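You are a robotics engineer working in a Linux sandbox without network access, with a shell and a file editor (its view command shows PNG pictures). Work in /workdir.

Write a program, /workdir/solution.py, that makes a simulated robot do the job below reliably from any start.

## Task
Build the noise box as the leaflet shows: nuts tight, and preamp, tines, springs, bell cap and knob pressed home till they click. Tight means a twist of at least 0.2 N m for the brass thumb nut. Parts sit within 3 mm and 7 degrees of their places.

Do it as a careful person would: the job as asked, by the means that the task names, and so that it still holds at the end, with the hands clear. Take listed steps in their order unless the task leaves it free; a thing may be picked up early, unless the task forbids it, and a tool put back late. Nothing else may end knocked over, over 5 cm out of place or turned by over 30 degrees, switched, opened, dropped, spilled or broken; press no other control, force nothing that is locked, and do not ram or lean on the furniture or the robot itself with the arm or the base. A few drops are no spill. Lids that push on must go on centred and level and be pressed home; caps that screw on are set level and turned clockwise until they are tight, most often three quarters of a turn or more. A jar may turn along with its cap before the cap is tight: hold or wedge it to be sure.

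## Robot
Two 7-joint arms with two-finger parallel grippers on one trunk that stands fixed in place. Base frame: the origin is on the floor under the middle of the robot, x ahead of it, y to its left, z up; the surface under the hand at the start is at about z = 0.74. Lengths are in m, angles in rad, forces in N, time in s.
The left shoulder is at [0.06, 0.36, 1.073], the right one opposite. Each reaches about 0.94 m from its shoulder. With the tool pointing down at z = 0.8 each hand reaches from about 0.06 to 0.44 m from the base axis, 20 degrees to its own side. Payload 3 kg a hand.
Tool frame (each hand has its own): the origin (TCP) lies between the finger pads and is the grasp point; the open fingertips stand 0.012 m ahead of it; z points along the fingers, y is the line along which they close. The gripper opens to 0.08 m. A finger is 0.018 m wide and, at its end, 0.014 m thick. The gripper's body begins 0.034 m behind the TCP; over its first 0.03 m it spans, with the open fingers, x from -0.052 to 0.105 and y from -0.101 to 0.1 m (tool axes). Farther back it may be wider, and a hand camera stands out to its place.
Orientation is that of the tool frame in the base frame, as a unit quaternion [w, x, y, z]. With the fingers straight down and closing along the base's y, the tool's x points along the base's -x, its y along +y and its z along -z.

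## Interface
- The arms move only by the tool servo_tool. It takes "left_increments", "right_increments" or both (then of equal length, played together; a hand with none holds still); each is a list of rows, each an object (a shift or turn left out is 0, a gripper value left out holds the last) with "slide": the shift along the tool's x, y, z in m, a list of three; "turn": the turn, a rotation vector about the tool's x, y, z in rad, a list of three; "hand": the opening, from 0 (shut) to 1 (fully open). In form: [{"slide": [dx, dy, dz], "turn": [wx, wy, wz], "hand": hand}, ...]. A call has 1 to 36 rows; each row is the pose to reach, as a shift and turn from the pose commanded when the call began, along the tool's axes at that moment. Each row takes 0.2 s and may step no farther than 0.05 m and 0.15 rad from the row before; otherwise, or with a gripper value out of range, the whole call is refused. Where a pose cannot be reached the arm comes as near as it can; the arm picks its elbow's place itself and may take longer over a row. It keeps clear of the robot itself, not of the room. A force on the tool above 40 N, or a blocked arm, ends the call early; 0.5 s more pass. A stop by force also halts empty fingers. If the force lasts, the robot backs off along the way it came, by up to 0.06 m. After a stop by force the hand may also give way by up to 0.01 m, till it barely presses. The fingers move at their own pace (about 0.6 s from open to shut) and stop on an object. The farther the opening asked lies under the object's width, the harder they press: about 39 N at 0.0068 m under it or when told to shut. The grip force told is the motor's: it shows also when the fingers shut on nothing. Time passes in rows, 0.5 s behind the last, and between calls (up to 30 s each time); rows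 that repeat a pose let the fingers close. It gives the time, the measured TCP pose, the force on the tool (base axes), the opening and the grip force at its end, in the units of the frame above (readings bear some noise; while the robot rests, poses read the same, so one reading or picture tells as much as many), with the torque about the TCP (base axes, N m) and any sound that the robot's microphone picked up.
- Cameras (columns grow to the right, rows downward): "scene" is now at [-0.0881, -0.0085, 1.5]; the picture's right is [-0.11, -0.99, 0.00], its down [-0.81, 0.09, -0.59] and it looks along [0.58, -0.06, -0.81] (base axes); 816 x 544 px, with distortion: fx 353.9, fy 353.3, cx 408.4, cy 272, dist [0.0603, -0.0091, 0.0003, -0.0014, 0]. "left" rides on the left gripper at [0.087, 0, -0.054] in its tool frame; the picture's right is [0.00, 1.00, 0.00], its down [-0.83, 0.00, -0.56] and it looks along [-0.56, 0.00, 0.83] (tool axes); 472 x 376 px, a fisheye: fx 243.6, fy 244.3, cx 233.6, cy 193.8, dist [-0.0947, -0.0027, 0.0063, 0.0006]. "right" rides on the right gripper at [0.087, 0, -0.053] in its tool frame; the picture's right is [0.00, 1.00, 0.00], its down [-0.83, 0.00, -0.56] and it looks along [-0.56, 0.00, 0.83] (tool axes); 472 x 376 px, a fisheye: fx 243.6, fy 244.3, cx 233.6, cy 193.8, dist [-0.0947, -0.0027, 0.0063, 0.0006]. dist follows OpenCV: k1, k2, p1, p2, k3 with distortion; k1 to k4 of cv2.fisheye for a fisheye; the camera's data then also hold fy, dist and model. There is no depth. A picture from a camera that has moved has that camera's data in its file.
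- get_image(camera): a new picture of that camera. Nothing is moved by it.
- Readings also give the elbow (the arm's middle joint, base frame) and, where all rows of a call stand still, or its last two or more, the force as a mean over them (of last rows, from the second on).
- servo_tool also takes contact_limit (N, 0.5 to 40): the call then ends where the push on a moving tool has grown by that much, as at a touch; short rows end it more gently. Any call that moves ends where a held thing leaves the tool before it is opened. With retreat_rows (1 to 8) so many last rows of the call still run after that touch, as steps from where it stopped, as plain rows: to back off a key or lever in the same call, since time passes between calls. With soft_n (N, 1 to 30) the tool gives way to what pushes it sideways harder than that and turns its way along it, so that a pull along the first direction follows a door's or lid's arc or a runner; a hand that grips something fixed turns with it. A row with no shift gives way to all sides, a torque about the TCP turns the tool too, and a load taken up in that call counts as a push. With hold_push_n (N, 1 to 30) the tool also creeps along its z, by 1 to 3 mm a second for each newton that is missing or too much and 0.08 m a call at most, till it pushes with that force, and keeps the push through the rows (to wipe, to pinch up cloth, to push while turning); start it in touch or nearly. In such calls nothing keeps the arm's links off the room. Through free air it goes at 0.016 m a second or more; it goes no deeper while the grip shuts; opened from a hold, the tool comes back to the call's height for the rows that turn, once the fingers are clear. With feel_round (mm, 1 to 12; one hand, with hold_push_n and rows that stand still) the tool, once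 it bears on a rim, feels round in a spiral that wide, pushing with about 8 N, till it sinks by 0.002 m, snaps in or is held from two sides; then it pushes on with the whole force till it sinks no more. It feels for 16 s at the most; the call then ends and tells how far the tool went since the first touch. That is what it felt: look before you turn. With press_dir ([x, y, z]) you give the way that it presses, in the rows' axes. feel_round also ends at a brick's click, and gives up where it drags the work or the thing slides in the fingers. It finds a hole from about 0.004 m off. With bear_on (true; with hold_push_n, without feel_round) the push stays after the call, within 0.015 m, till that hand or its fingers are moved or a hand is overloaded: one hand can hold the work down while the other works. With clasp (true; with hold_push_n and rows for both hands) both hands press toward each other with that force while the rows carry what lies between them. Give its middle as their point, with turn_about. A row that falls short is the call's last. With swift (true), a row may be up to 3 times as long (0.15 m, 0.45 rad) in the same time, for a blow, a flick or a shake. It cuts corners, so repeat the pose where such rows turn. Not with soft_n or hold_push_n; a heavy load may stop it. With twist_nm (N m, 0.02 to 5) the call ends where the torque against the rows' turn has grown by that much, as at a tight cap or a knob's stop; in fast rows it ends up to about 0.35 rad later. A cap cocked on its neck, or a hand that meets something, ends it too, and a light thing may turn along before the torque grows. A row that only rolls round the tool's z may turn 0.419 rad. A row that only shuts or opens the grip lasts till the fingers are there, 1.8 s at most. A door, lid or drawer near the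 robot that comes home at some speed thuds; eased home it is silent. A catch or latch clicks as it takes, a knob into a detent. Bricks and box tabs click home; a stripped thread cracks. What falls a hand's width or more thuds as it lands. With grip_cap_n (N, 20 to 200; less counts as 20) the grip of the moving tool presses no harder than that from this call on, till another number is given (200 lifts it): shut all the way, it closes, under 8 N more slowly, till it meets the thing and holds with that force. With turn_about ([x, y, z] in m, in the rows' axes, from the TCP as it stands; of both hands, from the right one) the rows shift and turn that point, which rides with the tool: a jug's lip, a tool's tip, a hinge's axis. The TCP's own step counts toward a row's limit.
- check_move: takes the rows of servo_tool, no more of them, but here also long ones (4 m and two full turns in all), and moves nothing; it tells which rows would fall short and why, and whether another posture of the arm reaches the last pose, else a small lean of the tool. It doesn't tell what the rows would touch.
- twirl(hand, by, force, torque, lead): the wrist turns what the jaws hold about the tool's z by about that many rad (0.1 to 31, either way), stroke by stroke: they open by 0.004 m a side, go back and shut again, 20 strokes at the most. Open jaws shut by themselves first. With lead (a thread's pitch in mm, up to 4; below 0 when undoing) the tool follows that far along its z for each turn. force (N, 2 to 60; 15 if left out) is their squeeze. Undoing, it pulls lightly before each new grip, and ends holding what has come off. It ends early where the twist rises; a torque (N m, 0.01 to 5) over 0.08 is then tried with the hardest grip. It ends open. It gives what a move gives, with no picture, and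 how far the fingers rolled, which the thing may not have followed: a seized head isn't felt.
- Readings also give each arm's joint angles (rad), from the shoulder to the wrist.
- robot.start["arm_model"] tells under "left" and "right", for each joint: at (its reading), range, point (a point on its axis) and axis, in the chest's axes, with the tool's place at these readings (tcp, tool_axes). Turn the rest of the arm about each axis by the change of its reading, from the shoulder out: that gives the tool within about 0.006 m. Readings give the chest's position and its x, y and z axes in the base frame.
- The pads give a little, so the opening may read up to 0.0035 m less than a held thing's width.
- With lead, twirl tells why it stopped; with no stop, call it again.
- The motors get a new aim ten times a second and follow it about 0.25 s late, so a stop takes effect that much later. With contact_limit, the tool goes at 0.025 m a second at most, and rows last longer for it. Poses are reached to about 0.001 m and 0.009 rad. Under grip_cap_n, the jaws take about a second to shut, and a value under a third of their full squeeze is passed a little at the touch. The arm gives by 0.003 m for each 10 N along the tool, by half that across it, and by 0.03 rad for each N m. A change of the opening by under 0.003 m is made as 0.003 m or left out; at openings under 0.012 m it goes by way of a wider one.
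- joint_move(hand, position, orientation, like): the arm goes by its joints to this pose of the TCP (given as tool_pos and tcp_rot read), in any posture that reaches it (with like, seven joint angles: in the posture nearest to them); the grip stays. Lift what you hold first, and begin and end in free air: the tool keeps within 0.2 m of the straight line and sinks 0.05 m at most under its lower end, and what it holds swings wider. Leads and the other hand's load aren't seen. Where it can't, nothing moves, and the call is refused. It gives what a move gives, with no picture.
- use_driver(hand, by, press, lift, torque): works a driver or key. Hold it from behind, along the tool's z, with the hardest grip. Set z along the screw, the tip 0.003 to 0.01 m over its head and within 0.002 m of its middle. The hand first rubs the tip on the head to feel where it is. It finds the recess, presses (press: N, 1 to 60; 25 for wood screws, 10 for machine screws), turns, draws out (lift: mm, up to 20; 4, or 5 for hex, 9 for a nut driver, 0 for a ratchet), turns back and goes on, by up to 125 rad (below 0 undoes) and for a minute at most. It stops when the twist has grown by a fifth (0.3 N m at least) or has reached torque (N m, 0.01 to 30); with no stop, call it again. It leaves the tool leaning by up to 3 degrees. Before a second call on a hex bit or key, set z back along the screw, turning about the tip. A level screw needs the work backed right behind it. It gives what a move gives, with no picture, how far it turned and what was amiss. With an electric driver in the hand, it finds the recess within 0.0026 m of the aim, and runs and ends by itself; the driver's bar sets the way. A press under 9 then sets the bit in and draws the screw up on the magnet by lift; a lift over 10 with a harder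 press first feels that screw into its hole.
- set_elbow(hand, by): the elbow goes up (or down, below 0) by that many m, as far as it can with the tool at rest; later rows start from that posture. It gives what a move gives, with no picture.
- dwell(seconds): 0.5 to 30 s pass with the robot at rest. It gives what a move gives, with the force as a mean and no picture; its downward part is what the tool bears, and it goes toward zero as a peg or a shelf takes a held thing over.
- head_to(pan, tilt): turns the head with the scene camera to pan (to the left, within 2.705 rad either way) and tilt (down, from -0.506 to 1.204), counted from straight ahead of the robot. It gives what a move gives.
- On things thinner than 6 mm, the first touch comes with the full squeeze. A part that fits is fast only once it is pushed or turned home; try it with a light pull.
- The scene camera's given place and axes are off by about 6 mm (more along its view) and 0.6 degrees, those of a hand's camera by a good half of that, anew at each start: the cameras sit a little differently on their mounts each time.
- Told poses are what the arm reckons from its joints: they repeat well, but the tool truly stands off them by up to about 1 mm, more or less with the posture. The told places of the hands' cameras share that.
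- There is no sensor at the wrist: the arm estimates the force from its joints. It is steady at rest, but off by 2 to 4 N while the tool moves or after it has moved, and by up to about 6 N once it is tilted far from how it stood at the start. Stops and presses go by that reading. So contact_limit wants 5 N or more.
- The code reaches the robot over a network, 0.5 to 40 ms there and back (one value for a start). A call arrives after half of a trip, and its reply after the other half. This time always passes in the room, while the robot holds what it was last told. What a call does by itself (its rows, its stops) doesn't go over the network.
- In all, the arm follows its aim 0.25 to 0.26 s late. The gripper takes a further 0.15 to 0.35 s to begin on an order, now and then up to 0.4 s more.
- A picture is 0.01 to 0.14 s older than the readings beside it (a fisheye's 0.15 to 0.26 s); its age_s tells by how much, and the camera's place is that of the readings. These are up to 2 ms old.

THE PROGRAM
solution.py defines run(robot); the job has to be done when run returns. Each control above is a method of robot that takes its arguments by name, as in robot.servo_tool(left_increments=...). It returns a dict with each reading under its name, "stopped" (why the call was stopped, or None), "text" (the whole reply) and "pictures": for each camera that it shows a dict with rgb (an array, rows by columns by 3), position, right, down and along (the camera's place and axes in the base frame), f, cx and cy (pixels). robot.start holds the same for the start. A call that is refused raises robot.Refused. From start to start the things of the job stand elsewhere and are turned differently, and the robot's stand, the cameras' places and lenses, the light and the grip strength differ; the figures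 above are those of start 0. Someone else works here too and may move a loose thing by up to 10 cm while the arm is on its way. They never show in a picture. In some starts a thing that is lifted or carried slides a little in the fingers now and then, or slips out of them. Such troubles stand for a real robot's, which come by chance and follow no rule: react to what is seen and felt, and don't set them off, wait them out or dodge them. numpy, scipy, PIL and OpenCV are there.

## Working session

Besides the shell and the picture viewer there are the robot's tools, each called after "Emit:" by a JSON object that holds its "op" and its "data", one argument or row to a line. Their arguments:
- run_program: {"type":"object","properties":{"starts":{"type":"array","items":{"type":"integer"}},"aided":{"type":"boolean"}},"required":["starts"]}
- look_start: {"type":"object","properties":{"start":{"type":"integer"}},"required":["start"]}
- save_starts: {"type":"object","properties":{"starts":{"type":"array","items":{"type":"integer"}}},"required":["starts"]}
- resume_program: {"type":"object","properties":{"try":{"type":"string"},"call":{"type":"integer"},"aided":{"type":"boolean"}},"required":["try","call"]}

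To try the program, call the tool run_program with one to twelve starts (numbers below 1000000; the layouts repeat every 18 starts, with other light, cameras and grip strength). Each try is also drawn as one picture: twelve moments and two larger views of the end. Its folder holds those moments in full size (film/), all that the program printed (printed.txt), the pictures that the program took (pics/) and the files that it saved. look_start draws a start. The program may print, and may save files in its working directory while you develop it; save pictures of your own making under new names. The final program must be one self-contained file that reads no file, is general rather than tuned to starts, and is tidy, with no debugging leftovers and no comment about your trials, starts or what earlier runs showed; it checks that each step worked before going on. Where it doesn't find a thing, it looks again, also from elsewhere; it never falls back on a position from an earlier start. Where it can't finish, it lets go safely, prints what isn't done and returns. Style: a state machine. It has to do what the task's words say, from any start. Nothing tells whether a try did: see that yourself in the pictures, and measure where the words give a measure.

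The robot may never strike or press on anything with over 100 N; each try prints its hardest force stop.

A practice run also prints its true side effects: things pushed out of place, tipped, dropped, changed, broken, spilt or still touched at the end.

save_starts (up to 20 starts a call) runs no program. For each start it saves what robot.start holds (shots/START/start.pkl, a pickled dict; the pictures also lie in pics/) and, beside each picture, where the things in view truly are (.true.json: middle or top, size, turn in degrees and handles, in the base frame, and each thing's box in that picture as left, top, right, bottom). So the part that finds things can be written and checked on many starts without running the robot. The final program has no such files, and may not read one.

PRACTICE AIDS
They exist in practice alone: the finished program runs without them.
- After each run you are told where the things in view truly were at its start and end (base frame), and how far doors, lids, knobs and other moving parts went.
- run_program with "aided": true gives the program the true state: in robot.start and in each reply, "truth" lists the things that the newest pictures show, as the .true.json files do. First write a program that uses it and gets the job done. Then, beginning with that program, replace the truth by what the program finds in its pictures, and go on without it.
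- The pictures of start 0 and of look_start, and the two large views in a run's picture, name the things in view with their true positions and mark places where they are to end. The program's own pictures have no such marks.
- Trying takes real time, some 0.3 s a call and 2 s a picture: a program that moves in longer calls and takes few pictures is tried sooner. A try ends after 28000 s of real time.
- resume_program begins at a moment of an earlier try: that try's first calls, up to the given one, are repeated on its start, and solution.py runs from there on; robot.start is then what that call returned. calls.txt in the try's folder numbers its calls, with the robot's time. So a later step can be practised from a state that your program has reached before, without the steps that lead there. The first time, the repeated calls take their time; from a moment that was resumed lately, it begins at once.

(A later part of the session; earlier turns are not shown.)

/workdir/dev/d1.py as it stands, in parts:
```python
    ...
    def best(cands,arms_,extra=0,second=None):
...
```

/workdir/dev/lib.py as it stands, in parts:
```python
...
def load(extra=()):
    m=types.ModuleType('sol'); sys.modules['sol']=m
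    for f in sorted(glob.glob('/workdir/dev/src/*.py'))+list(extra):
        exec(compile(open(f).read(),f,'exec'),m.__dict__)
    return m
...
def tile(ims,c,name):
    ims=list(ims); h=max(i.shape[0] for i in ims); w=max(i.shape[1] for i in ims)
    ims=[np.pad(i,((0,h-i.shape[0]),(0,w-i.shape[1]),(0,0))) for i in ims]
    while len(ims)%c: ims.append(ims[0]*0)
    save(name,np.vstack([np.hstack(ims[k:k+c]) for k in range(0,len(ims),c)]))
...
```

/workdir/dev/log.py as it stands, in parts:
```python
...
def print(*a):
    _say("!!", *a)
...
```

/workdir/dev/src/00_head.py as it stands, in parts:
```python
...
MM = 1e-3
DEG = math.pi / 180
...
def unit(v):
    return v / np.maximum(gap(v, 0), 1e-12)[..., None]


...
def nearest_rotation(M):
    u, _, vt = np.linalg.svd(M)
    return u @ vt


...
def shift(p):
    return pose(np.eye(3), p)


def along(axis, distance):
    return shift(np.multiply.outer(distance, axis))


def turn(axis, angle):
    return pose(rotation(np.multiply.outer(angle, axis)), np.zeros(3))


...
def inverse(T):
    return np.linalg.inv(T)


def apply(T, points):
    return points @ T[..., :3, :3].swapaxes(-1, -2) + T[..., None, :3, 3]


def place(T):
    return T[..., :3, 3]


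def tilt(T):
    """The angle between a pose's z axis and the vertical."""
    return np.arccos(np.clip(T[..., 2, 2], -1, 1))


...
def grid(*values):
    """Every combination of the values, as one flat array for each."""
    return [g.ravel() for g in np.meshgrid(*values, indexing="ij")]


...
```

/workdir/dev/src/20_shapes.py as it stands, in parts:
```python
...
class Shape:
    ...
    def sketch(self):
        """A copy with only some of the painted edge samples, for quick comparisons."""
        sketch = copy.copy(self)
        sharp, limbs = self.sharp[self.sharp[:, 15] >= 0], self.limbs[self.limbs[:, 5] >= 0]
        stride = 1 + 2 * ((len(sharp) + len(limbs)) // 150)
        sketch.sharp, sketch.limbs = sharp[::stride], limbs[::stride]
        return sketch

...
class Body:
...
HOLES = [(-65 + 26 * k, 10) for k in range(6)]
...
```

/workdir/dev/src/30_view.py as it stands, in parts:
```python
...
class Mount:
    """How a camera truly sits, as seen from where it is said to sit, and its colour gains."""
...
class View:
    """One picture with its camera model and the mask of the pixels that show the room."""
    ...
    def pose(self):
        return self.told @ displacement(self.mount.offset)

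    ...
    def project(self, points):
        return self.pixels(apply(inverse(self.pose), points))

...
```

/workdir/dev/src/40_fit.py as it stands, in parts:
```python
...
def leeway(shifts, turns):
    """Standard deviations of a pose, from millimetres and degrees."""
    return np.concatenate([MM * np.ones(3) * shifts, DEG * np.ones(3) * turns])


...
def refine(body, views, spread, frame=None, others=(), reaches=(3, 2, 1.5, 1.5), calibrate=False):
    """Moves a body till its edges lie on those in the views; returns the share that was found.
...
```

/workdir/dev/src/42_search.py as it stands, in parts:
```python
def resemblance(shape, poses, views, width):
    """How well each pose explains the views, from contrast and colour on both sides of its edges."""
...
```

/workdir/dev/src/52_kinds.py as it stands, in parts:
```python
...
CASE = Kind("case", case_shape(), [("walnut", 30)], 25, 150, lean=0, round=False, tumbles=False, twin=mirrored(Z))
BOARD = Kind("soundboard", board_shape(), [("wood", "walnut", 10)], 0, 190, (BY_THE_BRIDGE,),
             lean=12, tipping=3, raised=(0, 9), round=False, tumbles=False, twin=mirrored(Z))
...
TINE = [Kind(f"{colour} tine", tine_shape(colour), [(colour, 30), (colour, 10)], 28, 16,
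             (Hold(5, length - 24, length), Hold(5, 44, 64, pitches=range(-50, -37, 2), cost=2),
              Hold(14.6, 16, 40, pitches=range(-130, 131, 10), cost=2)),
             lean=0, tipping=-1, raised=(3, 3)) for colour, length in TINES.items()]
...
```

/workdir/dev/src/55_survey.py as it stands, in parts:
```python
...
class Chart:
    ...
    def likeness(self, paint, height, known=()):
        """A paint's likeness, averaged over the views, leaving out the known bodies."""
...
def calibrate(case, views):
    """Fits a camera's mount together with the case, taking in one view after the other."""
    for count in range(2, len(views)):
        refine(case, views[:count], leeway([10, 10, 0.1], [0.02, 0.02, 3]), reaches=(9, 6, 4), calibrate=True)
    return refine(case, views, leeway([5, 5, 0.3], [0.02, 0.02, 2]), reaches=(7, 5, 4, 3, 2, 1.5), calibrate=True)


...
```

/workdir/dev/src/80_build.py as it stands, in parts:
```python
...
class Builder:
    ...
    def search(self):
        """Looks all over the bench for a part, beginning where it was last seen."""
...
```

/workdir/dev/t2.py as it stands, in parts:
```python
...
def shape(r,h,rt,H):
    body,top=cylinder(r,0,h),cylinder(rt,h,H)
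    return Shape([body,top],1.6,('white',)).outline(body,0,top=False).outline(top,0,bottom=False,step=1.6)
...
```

View /workdir/tmp/a.png

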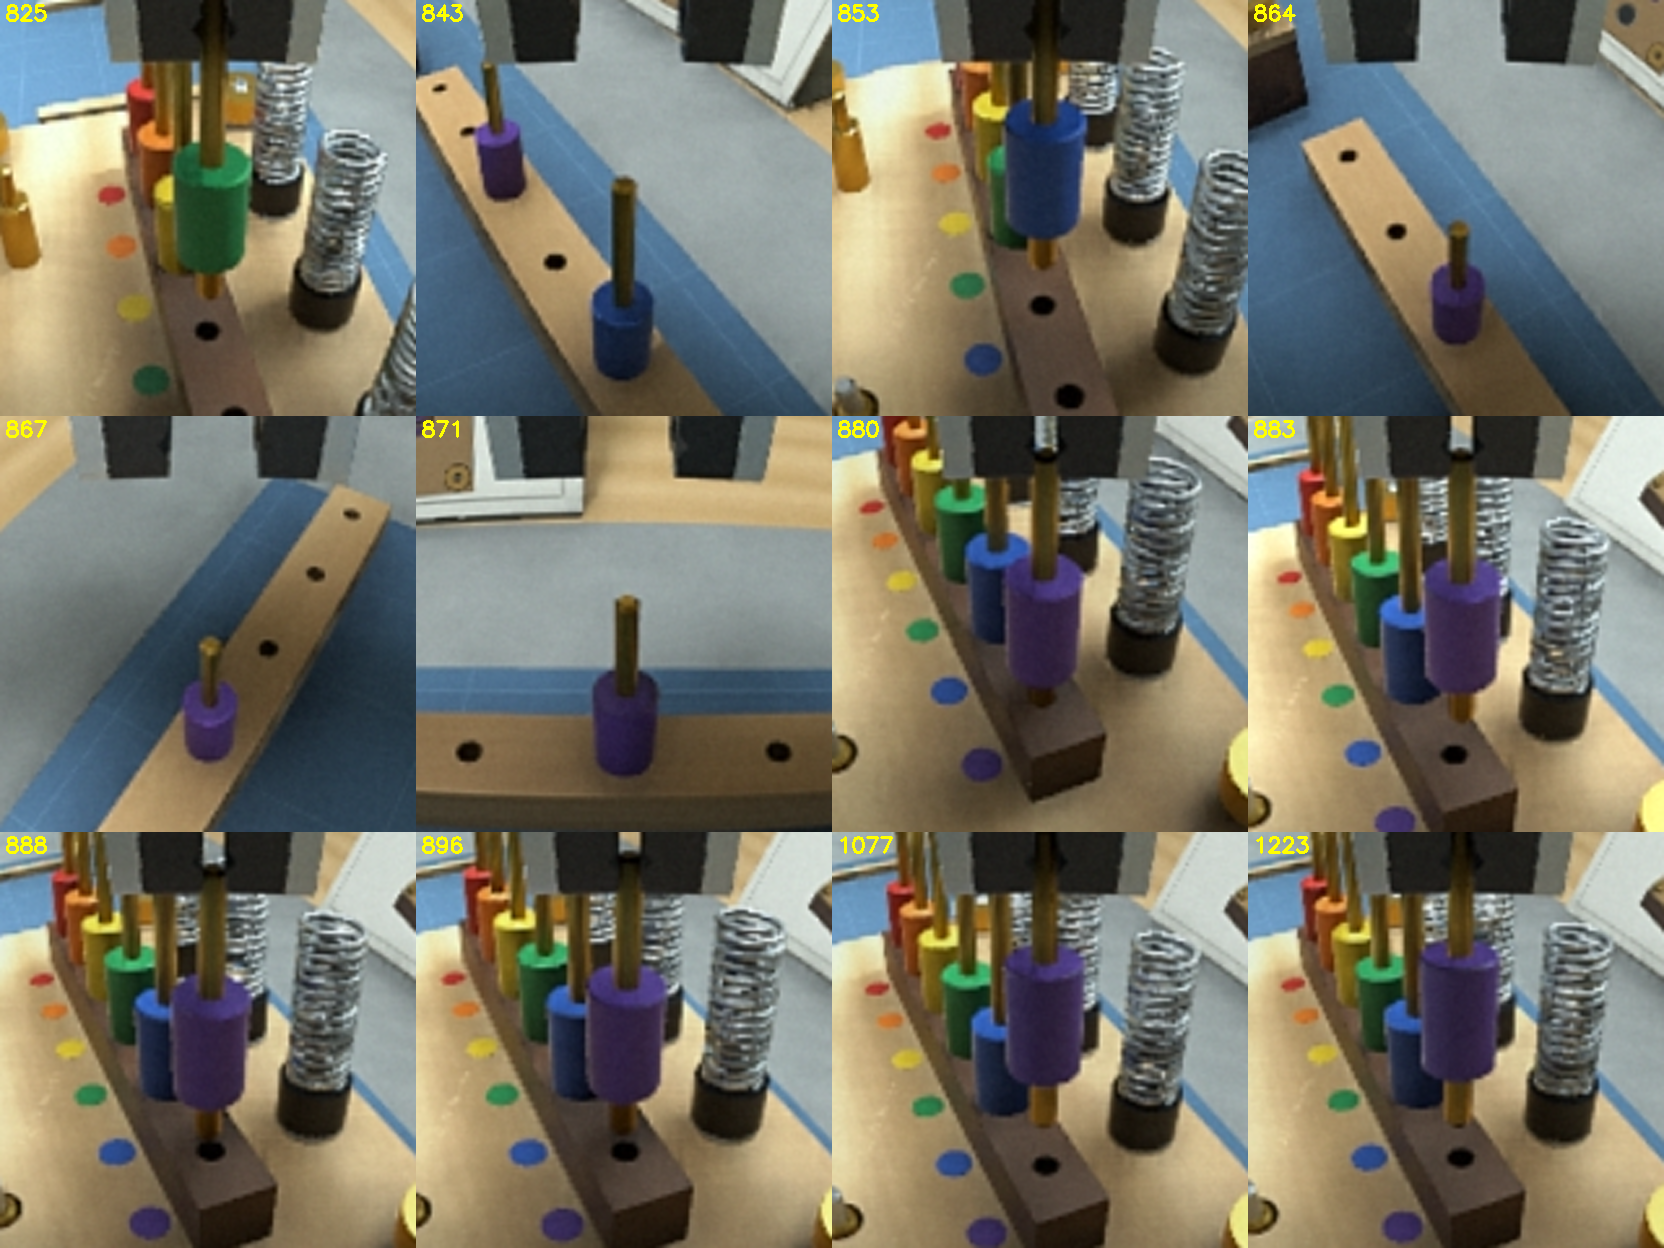

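```bash
cd /workdir; export OMP_NUM_THREADS=1 OPENBLAS_NUM_THREADS=1; cat > dev/t_316.py <<'E'
from lib import *
CAM=pose(np.array([[0,1,0],[-.829,0,-.559],[-.559,0,.829]]).T,[.087,0,-.053])
def tool(n,run='027_start316',side='right'):
    d=json.load(open(f'/workdir/runs/{run}/pics/{n:03d}_{side}.json')); return pose(nearest_rotation(np.array([d['right'],d['down'],d['along']]).T),d['position'])@inverse(CAM)
tops={'red':(.641,-.075,.855+.0575),'orange':(.642,-.101,.850+.0525),'yellow':(.642,-.127,.845+.0475),'green':(.642,-.153,.840+.0425),'blue':(.642,-.179,.835+.0375),'spring':(.68,-.188,.827+.0293),'spring2':(.68,-.14,.827+.0293)}
if __name__=='__main__':
  for n in (853,880,883,888,896,903,911,918,923,930,937):
    T=tool(n); print(n,(place(T)*1e3).round(1),'lean %.1f'%(180-tilt(T)/DEG),{k:(apply(inverse(T),np.array([p]))[0]*1e3).round(0).tolist() for k,p in tops.items() if k!='spring2'})
E
python dev/t_316.py
```

```text
853 [ 641. -179.  894.] lean 10.3 {'red': [-103.0, 22.0, 0.0], 'orange': [-77.0, 16.0, 5.0], 'yellow': [-50.0, 10.0, 11.0], 'green': [-23.0, 5.0, 16.0], 'blue': [4.0, -1.0, 21.0], 'spring': [7.0, -40.0, 37.0]}
880 [ 641.6 -204.6  884.9] lean 10.1 {'red': [-122.0, 51.0, -6.0], 'orange': [-97.0, 40.0, -1.0], 'yellow': [-72.0, 30.0, 5.0], 'green': [-47.0, 20.0, 11.0], 'blue': [-21.0, 10.0, 16.0], 'spring': [-25.0, -29.0, 34.0]}
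883 [ 641.1 -207.2  895. ] lean 18.2 {'red': [-121.0, 51.0, 21.0], 'orange': [-96.0, 40.0, 24.0], 'yellow': [-70.0, 30.0, 26.0], 'green': [-44.0, 20.0, 28.0], 'blue': [-18.0, 10.0, 30.0], 'spring': [-19.0, -28.0, 47.0]}
888 [ 640.4 -206.7  888.6] lean 18.2 {'red': [-123.0, 51.0, 15.0], 'orange': [-97.0, 40.0, 17.0], 'yellow': [-72.0, 29.0, 19.0], 'green': [-46.0, 19.0, 21.0], 'blue': [-20.0, 9.0, 23.0], 'spring': [-21.0, -29.0, 41.0]}
896 [ 641.3 -204.7  886.3] lean 18.4 {'red': [-121.0, 51.0, 12.0], 'orange': [-96.0, 40.0, 15.0], 'yellow': [-70.0, 30.0, 17.0], 'green': [-44.0, 20.0, 19.0], 'blue': [-18.0, 10.0, 21.0], 'spring': [-19.0, -29.0, 38.0]}
903 [ 641.5 -205.8  886. ] lean 18.4 {'red': [-122.0, 52.0, 13.0], 'orange': [-97.0, 40.0, 15.0], 'yellow': [-71.0, 30.0, 17.0], 'green': [-45.0, 20.0, 19.0], 'blue': [-19.0, 10.0, 21.0], 'spring': [-20.0, -28.0, 38.0]}
911 [ 641.4 -206.8  884.3] lean 18.2 {'red': [-124.0, 52.0, 11.0], 'orange': [-98.0, 41.0, 13.0], 'yellow': [-73.0, 31.0, 15.0], 'green': [-47.0, 21.0, 17.0], 'blue': [-21.0, 10.0, 19.0], 'spring': [-22.0, -28.0, 37.0]}
918 [ 641.7 -206.4  897.1] lean 18.2 {'red': [-126.0, 30.0, 25.0], 'orange': [-99.0, 23.0, 27.0], 'yellow': [-72.0, 18.0, 28.0], 'green': [-45.0, 12.0, 30.0], 'blue': [-18.0, 6.0, 32.0], 'spring': [-12.0, -33.0, 47.0]}
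923 [ 641.  -206.   884.5] lean 18.1 {'red': [-130.0, 29.0, 13.0], 'orange': [-103.0, 22.0, 15.0], 'yellow': [-76.0, 17.0, 16.0], 'green': [-49.0, 11.0, 18.0], 'blue': [-21.0, 5.0, 20.0], 'spring': [-16.0, -34.0, 35.0]}
930 [ 641.4 -205.8  897. ] lean 18.2 {'red': [-126.0, 30.0, 25.0], 'orange': [-99.0, 23.0, 27.0], 'yellow': [-72.0, 17.0, 28.0], 'green': [-45.0, 11.0, 30.0], 'blue': [-17.0, 6.0, 31.0], 'spring': [-12.0, -33.0, 47.0]}
937 [ 641.  -207.7  883.9] lean 17.9 {'red': [-132.0, 30.0, 12.0], 'orange': [-105.0, 23.0, 14.0], 'yellow': [-78.0, 17.0, 16.0], 'green': [-50.0, 12.0, 18.0], 'blue': [-23.0, 6.0, 19.0], 'spring': [-18.0, -33.0, 35.0]}
```

```bash
cd /workdir; python - <<'E'
import cv2,numpy as np
ims=[cv2.resize(cv2.imread(f'runs/027_start316/pics/{n}_right.png'),None,fx=1.7,fy=1.7,interpolation=cv2.INTER_CUBIC)[::-1,::-1] for n in (880,888)]
f=cv2.imread('runs/027_start316/film/10_1507s.png'); print(f.shape)
h,w=f.shape[:2]; c=cv2.resize(f[int(h*.2):int(h*.6),int(w*.42):int(w*.78)],(ims[0].shape[1],ims[0].shape[0]),interpolation=cv2.INTER_CUBIC)
cv2.imwrite('tmp/a.png',np.vstack([np.hstack(ims),np.hstack([c,0*c])]))
E
```

```text
(400, 640, 3)
```

View /workdir/tmp/a.png

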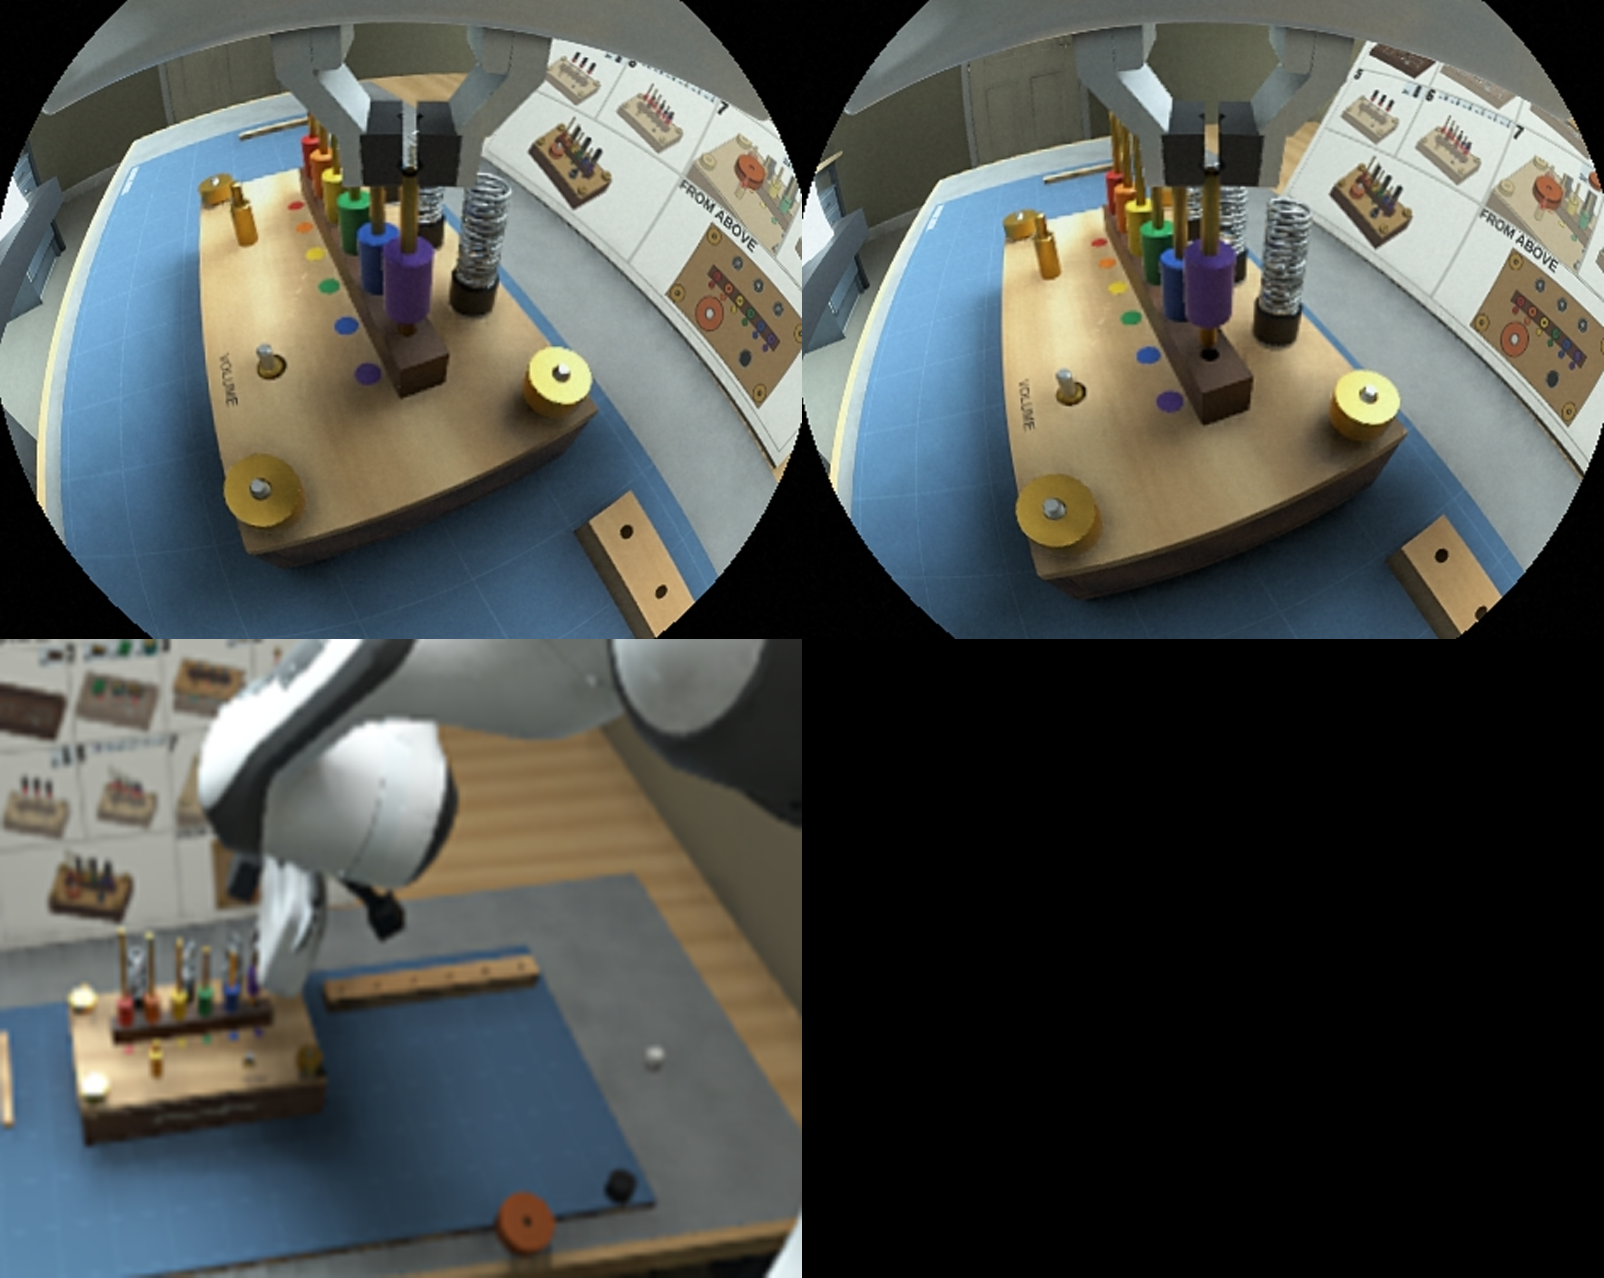

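```bash
cd /workdir; export OMP_NUM_THREADS=1 OPENBLAS_NUM_THREADS=1; cat > dev/t_316b.py <<'E'
from t_316 import *
R='027_start316'
M=Mount()
def view(n,opening,run=R,side='right',M=M):
    d=json.load(open(f'/workdir/runs/{run}/pics/{n:03d}_{side}.json')); d['rgb']=cv2.imread(f'/workdir/runs/{run}/pics/{n:03d}_{side}.png')[...,::-1]
    v=View(d,M,tool(n,run,side),opening); v.n=n; return v
case=Body(CASE.shape,shift([.63,-.14,.749])@turn(Z,-90*DEG),CASE)
V=[view(n,.08) for n in (54,68,71,75,79,83,89,94)]
print(calibrate(case,V),place(case.pose),M.offset)
board=Body(BOARD.shape,shift([.632,-.14,.794])@turn(Z,-90*DEG),BOARD)
print(refine(board,[view(n,.004) for n in (880,888,896,903)],leeway([3,3,.1],[.02,.02,2])),place(board.pose))
seat=board.pose@shift(MM*np.array([*HOLES[5],3.5])); print('seat',place(seat))
k=TINE[5]
if __name__=='__main__':
  part=Body(k.shape,shift([.697,-.39,.752]),k); print(refine(part,[view(n,.016) for n in (864,867,871)],leeway([3,3,.3],[.05,.05,.01])),place(part.pose))
  T=tool(871); print('hover tool in part',place(inverse(part.pose)@T)*1e3,180-tilt(T)/DEG)
  T=along(Z,-.05)@T; held=inverse(T)@part.pose
  for n in (880,883,888,896,903,918,1077,1223):
    v=view(n,.004); T=v.tool
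    # scan of swing against slide
    closing = unit(T[:3, 1] * [1, 1, 0]); frame = pose(np.stack([np.cross(closing, Z), closing, Z], 1), place(T @ along(Z, 5 * MM)))
    out=[]
    for sw in range(-12,13,4):
        sl,ax=grid(np.arange(-22,8,1.)*MM,np.arange(-6,7,1.)*MM)
        P=T@along(Z,-sl)@along(X,ax)@along(Z,.008)@turn(Y,sw*DEG)@along(Z,-.008)@held
        b=Body(k.shape,P[resemblance(k.shape.sketch(),P,[v],1.5*MM).argmax()])
        s=refine(b,[v],leeway([2,1,2],[.3,.05,.5]),frame)
        top=apply(inverse(T)@b.pose,np.array([[0,0,.065]]))[0]*1e3
        out.append('%d:%.2f/%.2f top(%.1f,%.1f) foot%s'%(sw,s,resemblance(k.shape,b.pose[None],[v],MM)[0],top[0],top[2],(place(inverse(seat)@b.pose)*1e3).round(0)))
    print(n); [print('   ',o) for o in out]
E
python dev/t_316b.py
```

```text
0.7851544256507865 [ 0.63  -0.139  0.749] [ 0.002 -0.     0.    -0.    -0.005 -0.003]
0.603738893260297 [ 0.631 -0.14   0.794]
seat [ 0.641 -0.205  0.798]
0.7867750004872306 [ 0.697 -0.389  0.752]
hover tool in part [  0.433   0.    108.524] 10.25566751634679
880
    -12:0.62/1.22 top(10.7,9.6) foot[-5.  2. 12.]
    -8:0.68/1.26 top(7.8,10.2) foot[-3.  1. 11.]
    -4:0.63/1.24 top(3.8,11.9) foot[-3.  1. 10.]
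    0:0.72/1.19 top(-0.8,14.8) foot[-3.  2.  8.]
    4:0.60/1.17 top(-4.5,16.8) foot[-3.  2.  7.]
    8:0.57/1.16 top(-6.9,17.1) foot[-1.  1.  7.]
    12:0.56/1.15 top(-9.7,18.2) foot[1. 0. 7.]
883
    -12:0.44/1.12 top(8.0,13.1) foot[-15.   7.  21.]
    -8:0.56/1.25 top(10.4,8.6) foot[-7.  4. 23.]
    -4:0.60/1.25 top(6.8,9.9) foot[-7.  4. 22.]
    0:0.64/1.28 top(2.7,12.1) foot[-7.  4. 21.]
    4:0.57/1.29 top(-0.9,14.0) foot[-6.  4. 19.]
    8:0.53/1.29 top(-4.2,15.4) foot[-6.  4. 19.]
    12:0.53/1.25 top(-6.2,14.8) foot[-3.  2. 20.]
888
    -12:0.49/1.05 top(8.9,13.2) foot[-15.   6.  14.]
    -8:0.68/1.28 top(10.7,8.6) foot[-8.  2. 17.]
    -4:0.63/1.29 top(6.8,10.1) foot[-8.  2. 16.]
    0:0.64/1.28 top(3.3,11.5) foot[-7.  2. 15.]
    4:0.60/1.26 top(-1.2,14.5) foot[-8.  2. 13.]
    8:0.55/1.23 top(-4.0,15.1) foot[-6.  2. 13.]
    12:0.52/1.19 top(-6.3,15.0) foot[-4.  1. 14.]
896
    -12:0.51/1.08 top(8.8,9.3) foot[-16.   7.  16.]
    -8:0.60/1.25 top(10.6,6.0) foot[-10.   4.  17.]
    -4:0.50/1.27 top(6.6,7.7) foot[-9.  4. 16.]
    0:0.48/1.24 top(2.7,9.5) foot[-9.  4. 14.]
    4:0.64/1.21 top(-1.2,11.8) foot[-9.  4. 13.]
    8:0.60/1.20 top(-4.5,13.4) foot[-8.  4. 12.]
    12:0.43/1.21 top(-7.3,13.6) foot[-6.  3. 13.]
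903
    -12:0.58/1.11 top(9.3,9.3) foot[-14.   7.  16.]
    -8:0.57/1.20 top(9.0,7.6) foot[-10.   5.  16.]
    -4:0.64/1.21 top(4.7,9.9) foot[-10.   5.  14.]
    0:0.63/1.21 top(0.5,11.9) foot[-11.   5.  12.]
    4:0.62/1.21 top(-2.4,13.2) foot[-9.  5. 12.]
    8:0.57/1.20 top(-4.4,13.4) foot[-7.  4. 12.]
    12:0.56/1.20 top(-7.2,14.2) foot[-5.  3. 12.]
918
    -12:0.45/1.16 top(9.1,7.5) foot[-14.   5.  28.]
    -8:0.57/1.22 top(8.9,5.6) foot[-9.  3. 29.]
    -4:0.60/1.24 top(6.3,5.0) foot[-7.  3. 29.]
    0:0.73/1.25 top(1.9,7.6) foot[-8.  3. 27.]
    4:0.72/1.25 top(-1.6,9.2) foot[-7.  3. 26.]
    8:0.66/1.25 top(-4.7,10.8) foot[-6.  3. 26.]
    12:0.59/1.24 top(-7.4,11.5) foot[-4.  2. 26.]
1077
    -12:0.51/1.13 top(10.1,3.8) foot[-10.   3.  29.]
    -8:0.62/1.24 top(9.3,1.8) foot[-6.  2. 30.]
    -4:0.60/1.25 top(5.9,2.8) foot[-5.  1. 29.]
    0:0.46/1.29 top(1.8,5.0) foot[-5.  1. 27.]
    4:0.54/1.28 top(-0.7,4.7) foot[-3.  1. 28.]
    8:0.59/1.29 top(-5.9,9.0) foot[-5.  2. 25.]
    12:0.58/1.29 top(-8.7,10.2) foot[-3.  1. 25.]
1223
    -12:0.41/1.20 top(10.2,1.9) foot[-9.  3. 29.]
    -8:0.54/1.25 top(8.6,1.3) foot[-6.  2. 29.]
    -4:0.56/1.24 top(5.5,2.0) foot[-5.  1. 28.]
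    0:0.58/1.26 top(2.2,3.3) foot[-4.  1. 27.]
    4:0.61/1.27 top(-0.8,3.1) foot[-2.  1. 28.]
    8:0.57/1.30 top(-4.7,5.3) foot[-2.  1. 27.]
    12:0.64/1.31 top(-9.0,8.8) foot[-3.  1. 25.]
```

```bash
cd /workdir; ls runs | sed 's/_start.*//' | uniq -c | tr '\n' ' '; echo; python - <<'E'
import re,glob
for f in sorted(glob.glob('/workdir/runs/02[0-6]*/log.txt')):
    job=''
    for l in open(f):
        if '==' in l: job=l.split('==')[1].strip()
        m=re.search(r'in hand \((.*?)\) d\((.*?)\) r\((.*?)\)(.*)',l)
        if m:
            d=[float(x) for x in m[2].split(',')]; r=[float(x) for x in m[3].split(',')]
            if max(map(abs,d))>2.5 or max(map(abs,r))>2.5: print(f.split('/')[3],job,l.strip())
E
```

```text
      1 002       1 003       1 004       1 005       1 006       1 007       1 008       1 009       1 010       8 011       1 012       9 013      10 014       4 015       6 016       8 017       8 018       8 019       1 020       6 021       1 022       2 023       9 024      12 025       4 026      12 027 
024_start271 6 thumb nut 447    722     in hand (0.65,0.47) d(-4.9,-0.6,-0.2) r(-0.0,-0.1,-0.0) err(-4.7,-0.4,2.3) t0/1
024_start271 19 bell cap 904   1416     in hand (0.36,0.58) d(0.4,-0.2,3.3) r(0.4,-1.1,0.0)
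024_start272 3 soundboard 193    275     in hand (0.19,0.65) d(0.2,0.4,-6.5) r(-0.1,-0.0,-0.1) err(-0.0,0.1,1.1) t0/0
024_start272 14 green tine 774   1226     in hand (0.38,0.67) d(0.1,1.0,-12.3) r(1.8,-0.3,0.0) err(-0.3,0.1,-1.5) t2/0
024_start272 19 bell cap 1133   1753     in hand (0.22,0.57) d(0.4,-0.4,4.6) r(-0.1,0.8,0.0)
024_start272 19 bell cap 1157   1785     in hand (0.34,0.60) d(7.9,2.5,0.4) r(-0.9,5.3,-0.0)
024_start276 19 bell cap 904   1441     in hand (0.39,0.67) d(0.5,-0.1,3.2) r(-0.0,-1.9,-0.0)
024_start278 6 thumb nut 415    649     in hand (0.53,0.75) d(0.5,-3.8,-0.1) r(-2.7,-0.4,-0.0) err(0.5,-4.9,2.3) t2/0
025_start289 19 bell cap 954   1471     in hand (0.59,0.49) d(-2.9,-0.4,0.0) r(0.0,0.0,0.0)
025_start290 14 green tine 1016   1721     in hand (0.28,0.50) d(3.3,-2.1,-0.5) r(-3.2,-4.6,0.0) err(1.3,-1.1,0.4) t6/5
025_start292 19 bell cap 961   1551     in hand (0.52,0.70) d(-3.0,-0.6,-0.1) r(-0.0,0.1,0.0)
025_start293 1 preamp 151    227     in hand (0.16,0.71) d(0.1,-0.3,-3.7) r(3.0,0.0,-0.1) err(0.4,1.0,0.4) t3/3
025_start293 4 thumb nut 247    352     in hand (0.40,0.81) d(-0.7,-1.0,-0.0) r(-4.0,3.0,0.0) err(-0.9,-0.3,1.9) t5/4
025_start293 7 thumb nut 465    747     in hand (0.61,0.73) d(0.3,3.0,-0.1) r(0.2,-0.0,0.0) err(0.6,3.1,2.4) t0/1
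025_start300 7 thumb nut 584    935     in hand (0.60,0.65) d(1.0,2.6,-0.1) r(0.2,-0.1,0.0) err(1.3,2.6,2.6) t0/0
025_start300 19 bell cap 987   1534     in hand (0.58,0.52) d(-4.7,-1.1,-0.1) r(0.0,-0.0,-0.0)
025_start302 19 bell cap 962   1491     in hand (0.38,0.38) d(-2.9,0.4,-0.0) r(-0.0,-0.0,0.0)
025_start304 16 purple tine 881   1382     in hand (0.49,0.69) d(-0.2,-0.1,-12.9) r(2.4,-0.8,0.0)
025_start304 18 knob 939   1466     in hand (0.39,0.59) d(-0.7,-1.7,-1.2) r(-8.8,12.7,-0.0)
025_start304 18 knob 947   1475     in hand (0.15,0.44) d(-2.6,-1.6,-0.2) r(4.7,-6.6,-0.0)
026_start288 17 bell 1107   1598     in hand (0.15,0.48) d(-0.9,0.5,0.3) r(7.5,13.1,0.0) err(-1.1,1.3,-1.3) t15/165
```

```bash
cd /workdir; export OMP_NUM_THREADS=1; cat > dev/t_check.py <<'E'
from t_316 import *
# per try: the last picture into the open case with its three parts, and the last look at the finished box
def vw(f):
    d=json.load(open(f[:-3]+'json')); d['rgb']=cv2.imread(f)[...,::-1]; return View(d,Mount()),d['rgb']
def top(v,rgb,c,z,f=1.6):
    y,x=np.meshgrid(np.arange(130,-130,-1/f)*MM,np.arange(85,-85,-1/f)*MM); P=np.dstack([c[0]+x,c[1]+y,0*x+z]); px=v.project(P).astype(np.float32)
    return cv2.remap(np.ascontiguousarray(rgb),px,None,cv2.INTER_CUBIC)
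run=sys.argv[1]; C=eval(sys.argv[2]); ims=[]; ends=[]
for s,c in C.items():
    F=sorted((f for f in glob.glob(f'/workdir/runs/{run}_start{s}/pics/*.png') if 'scene' not in f),key=lambda f:int(os.path.basename(f).split('_')[0])); best=(0,None)
    for f in F[24:90]:
        v,rgb=vw(f); im=top(v,rgb,c,.778); bal=(im*v.mount.gain).astype(np.float32)
        a=[likeness(bal[y0:y1,x0:x1],p).mean() for p,(y0,y1,x0,x1) in (('green',(105,165,95,135)),('teal',(100,150,185,230)),('yellow',(100,128,270,335)))]
        m=np.prod(a)**(1/3)
        if m>best[0]: best=(m,im,os.path.basename(f))
    im=best[1].copy(); cv2.putText(im,f'{s} {best[2][:-4]}',(4,16),0,.55,(255,255,0),2); ims.append(im)
    e=cv2.imread(f'/workdir/runs/{run}_start{s}/film.png')[600:,:640,::-1]
    L=sorted(glob.glob(f'/workdir/runs/{run}_start{s}/film/*.png'))[-1]; e=cv2.imread(L)[...,::-1]
    v,rgb=vw(F[-1]); e=big(rgb[40:290,70:400][::-1,::-1],1.26).copy(); cv2.putText(e,str(s),(4,16),0,.55,(255,255,0),2); ends.append(e)
tile(ims,4,'a.png'); tile(ends,4,'b.png')
E
python dev/t_check.py 027 "{306:(.48,-.141),307:(.63,-.192),308:(.581,-.092),309:(.579,-.143),310:(.68,-.192),311:(.479,-.089),312:(.53,-.09),313:(.58,-.092),314:(.581,-.09),315:(.63,-.092),316:(.632,-.14),317:(.68,-.09)}"
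```

```text
(no output)
```

View /workdir/tmp/a.png

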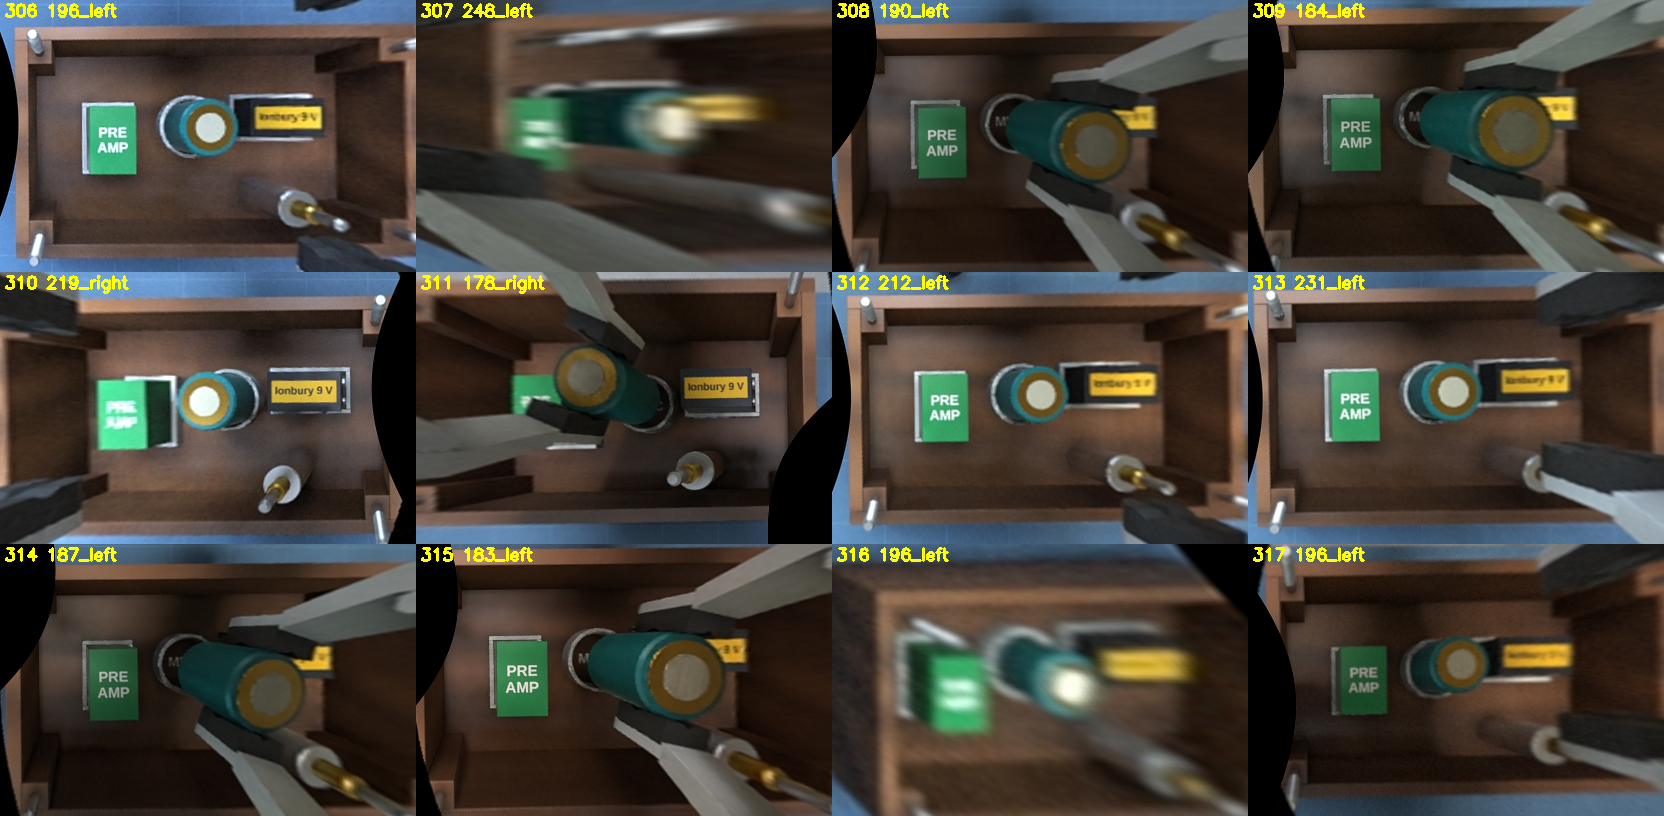

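View /workdir/tmp/b.png

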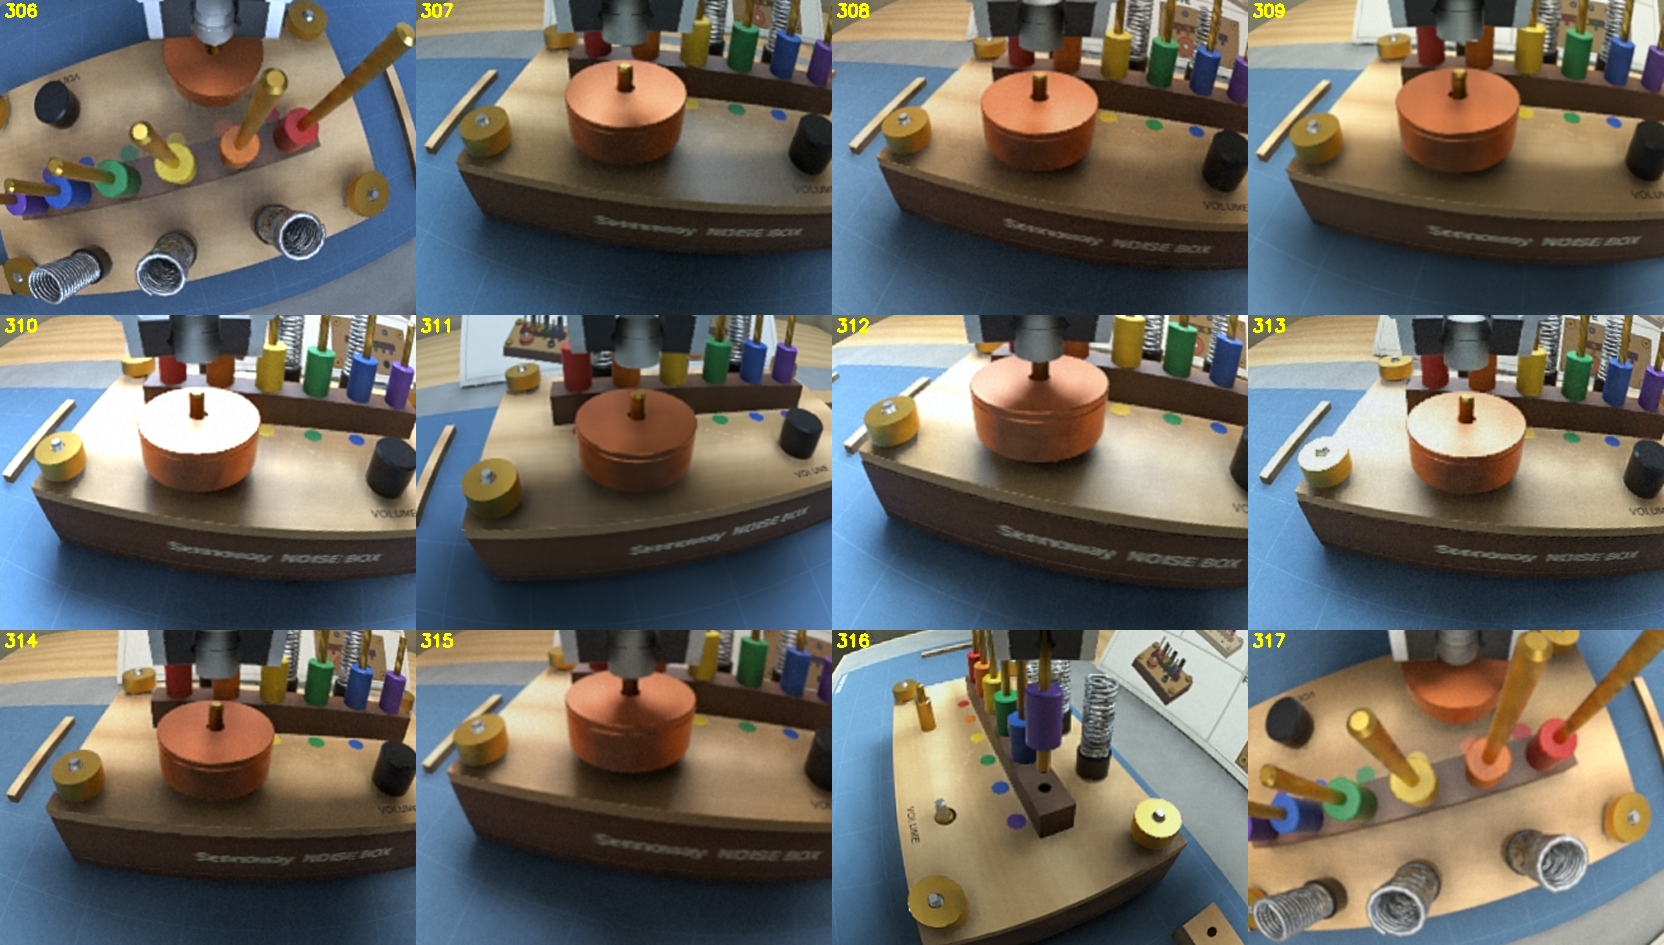

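```bash
cd /workdir; sed -n 58,90p dev/lib.py; for s in 025_start289 025_start300 025_start302 024_start276; do echo "--- $s"; awk '/== 19/{p=1} p' runs/$s/log.txt | grep -E "grasp|in hand|lower|press|!!" | cut -c1-130 | tail -9; done; python - <<'E'
import re,glob,collections
C=collections.Counter(); N=collections.Counter()
for f in sorted(glob.glob('/workdir/runs/02[45]*/log.txt')):
    job=''; first=False
    for l in open(f):
        if '==' in l: job=l.split()[-1]
        if l.strip().endswith('ALIGN'): N[job]+=1; k=0
        if ' lower ' in l:
            k+=1
            if k==2: C[job]+=1
print({j:(C[j],N[j]) for j in N})
E
```

```text
import json
class Try:
    def __init__(s,name):
        s.dir=glob.glob(f'/workdir/runs/*{name}')[-1] if not os.path.isdir(f'/workdir/runs/{name}') else f'/workdir/runs/{name}'
        s.dir=sorted(glob.glob(f'/workdir/runs/*{name}'))[-1]; d=pickle.load(open(s.dir+'/snap.pkl','rb')); s.snaps={x['n']:x for x in d['snaps']}; s.clutter=d['clutter'] or []; s.start=d['start']
        s.M={k:Mount() for k in ('left','right')}; last=d['snaps'][-1]['world']
        F=sorted((f for f in glob.glob(s.dir+'/pics/*.png') if not f.endswith('scene.png') and '/000_' not in f),key=lambda f:int(os.path.basename(f).split('_')[0])); s.files={}; i=0
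        for n,x in s.snaps.items():
            j=next((j for j in range(i,min(i+6,len(F))) if gap(json.load(open(F[j][:-3]+'json'))['position'],place(x['tool']@shift(EYE)))<0.007),None)
            if j is not None: s.files[n]=F[j]; i=j+1
        for k in s.M: s.M[k].offset=last['mounts'][k]; s.M[k].gain=last['gains'][k]
    def view(s,n):
        x=s.snaps[n]; f=s.files[n]
        p=json.load(open(f[:-3]+'json')); p['rgb']=cv2.imread(f)[...,::-1]; s.M[x['side']].gain=x['world']['gains'][x['side']]; v=View(p,s.M[x['side']],x['tool'],x['opening']); v.n=n; return v
    def world(s,n):
        d=s.snaps[n]['world']; W=World(d['mat']); W.bench=Terrain.bench(d['mat'],d['leaflet'] is not None); W.clutter=list(s.clutter) if d['leaflet'] is not None else []
        if d['case'] is not None: W.case=Body(CASE.shape,d['case'],CASE)
        if d['leaflet'] is not None: W.leaflet=Body(LEAFLET,d['leaflet'])
        W.loose=[Body(KIND[k].shape,T,KIND[k]) for k,T in d['loose']]; W.fitted=[Body(KIND[k].shape,T,KIND[k]) for k,T in d['fitted']]; return W
    def held(s,n):
        x=s.snaps[n]; k=JOBS[x['job']].kind
        return None if x['held'] is None else Body(k.shape,x['tool']@x['held'],k)
    def draw(s,n,f=1.3,box=None):
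        W=s.world(n); h=s.held(n); B=W.bodies+[h]*(h is not None); im=np.ascontiguousarray(overlay(s.view(n),B,f,B,box)); cv2.putText(im,str(n),(3,14),0,.5,(255,255,0)); return im
SRC={0:108,1:'019_start253',2:'019_start254',3:'019_start255',4:112,5:'019_start257',6:114,7:'019_start259',8:'018_start242',9:'018_start243',10:'018_start244',11:'019_start263',12:'019_start264',13:'019_start265',14:'017_start230',15:123,16:124,17:125}
def survey_of(s):
    if isinstance(s,int):
        W,M=world_of(s); return W,views_of(logs(RUNS[s]),M,('survey',)),M
    t=Try(s); first=min(n for n,x in t.snaps.items() if x['state']!='SURVEY'); V=[t.view(n) for n,x in t.snaps.items() if x['state']=='SURVEY' and n in t.files]
    return t.world(first),[v for v in V if place(v.pose)[2]>0.749+0.265],t.M
def onmat(W,p): return (apply(inverse(W.mat),np.array(p)[None])[0]*1e3).round().astype(int).tolist()
--- 025_start289
 937   1448     grasp right c1.7 w16 lean 20/20 at(2,3,19) 
 949   1466     in hand (0.69,0.39) d(0.8,0.1,1.6) r(0.0,-0.0,0.0) 
 952   1470     lower 0.0155  left 7.3 off(0.6,-0.1) 
 954   1471     in hand (0.59,0.49) d(-2.9,-0.4,0.0) r(0.0,0.0,0.0) 
 958   1475     lower 0.0155  left 10.7 off(-0.2,0.1) 
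 959   1479     press 10 {'feel_round': 2.5} left 1.4 off(-3.3,0.2) CLICK
 963   1485 !! The noise box is built.
--- 025_start300
 970   1510     grasp right c2.5 w16 lean 20/20 at(3,-2,19) 
 982   1529     in hand (0.77,0.26) d(0.8,0.0,0.7) r(0.0,-0.1,-0.0) 
 985   1533     lower 0.0151  left 7.0 off(0.9,0.5) 
 987   1534     in hand (0.58,0.52) d(-4.7,-1.1,-0.1) r(0.0,-0.0,-0.0) 
 991   1537     lower 0.0154  left 10.7 off(0.1,0.2) 
 992   1542     press 10 {'feel_round': 2.5} left 1.3 off(-3.2,-1.0) CLICK
 996   1548 !! The noise box is built.
--- 025_start302
 944   1464     grasp right c2.2 w16 lean 10/10 at(6,0,17) 
 957   1486     in hand (0.86,0.75) d(1.0,-0.8,1.7) r(0.0,0.0,-0.0) 
 960   1490     lower 0.0145  left 7.1 off(0.6,0.2) 
 962   1491     in hand (0.38,0.38) d(-2.9,0.4,-0.0) r(-0.0,-0.0,0.0) 
 966   1495     lower 0.0147  left 7.9 off(-0.6,-0.0) 
 967   1496     press 10 {'feel_round': 2.5} left 0.5 off(-1.1,0.1) CLICK
 971   1503 !! The noise box is built.
--- 024_start276
 867   1379     grasp right c1.9 w16 lean 20/20 at(-0,-0,18) 
 871   1387 !! bell cap, pick: it has moved
 879   1398 !! bell cap, locate: it is not where it was
 892   1423     grasp right c1.8 w16 lean 20/20 at(0,-0,18) 
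 904   1441     in hand (0.39,0.67) d(0.5,-0.1,3.2) r(-0.0,-1.9,-0.0) 
 907   1446     lower 0.0146  left 4.2 off(0.2,0.2) 
 909   1448     press 22  left 2.6 off(0.1,0.2) CLICK
 913   1455 !! The noise box is built.
{'battery': (2, 20), 'preamp': (0, 20), 'puck': (3, 21), 'soundboard': (2, 20), 'nut': (16, 79), 'spring': (7, 60), 'tine': (11, 120), 'bell': (0, 19), 'knob': (11, 19), 'cap': (7, 18)}
```

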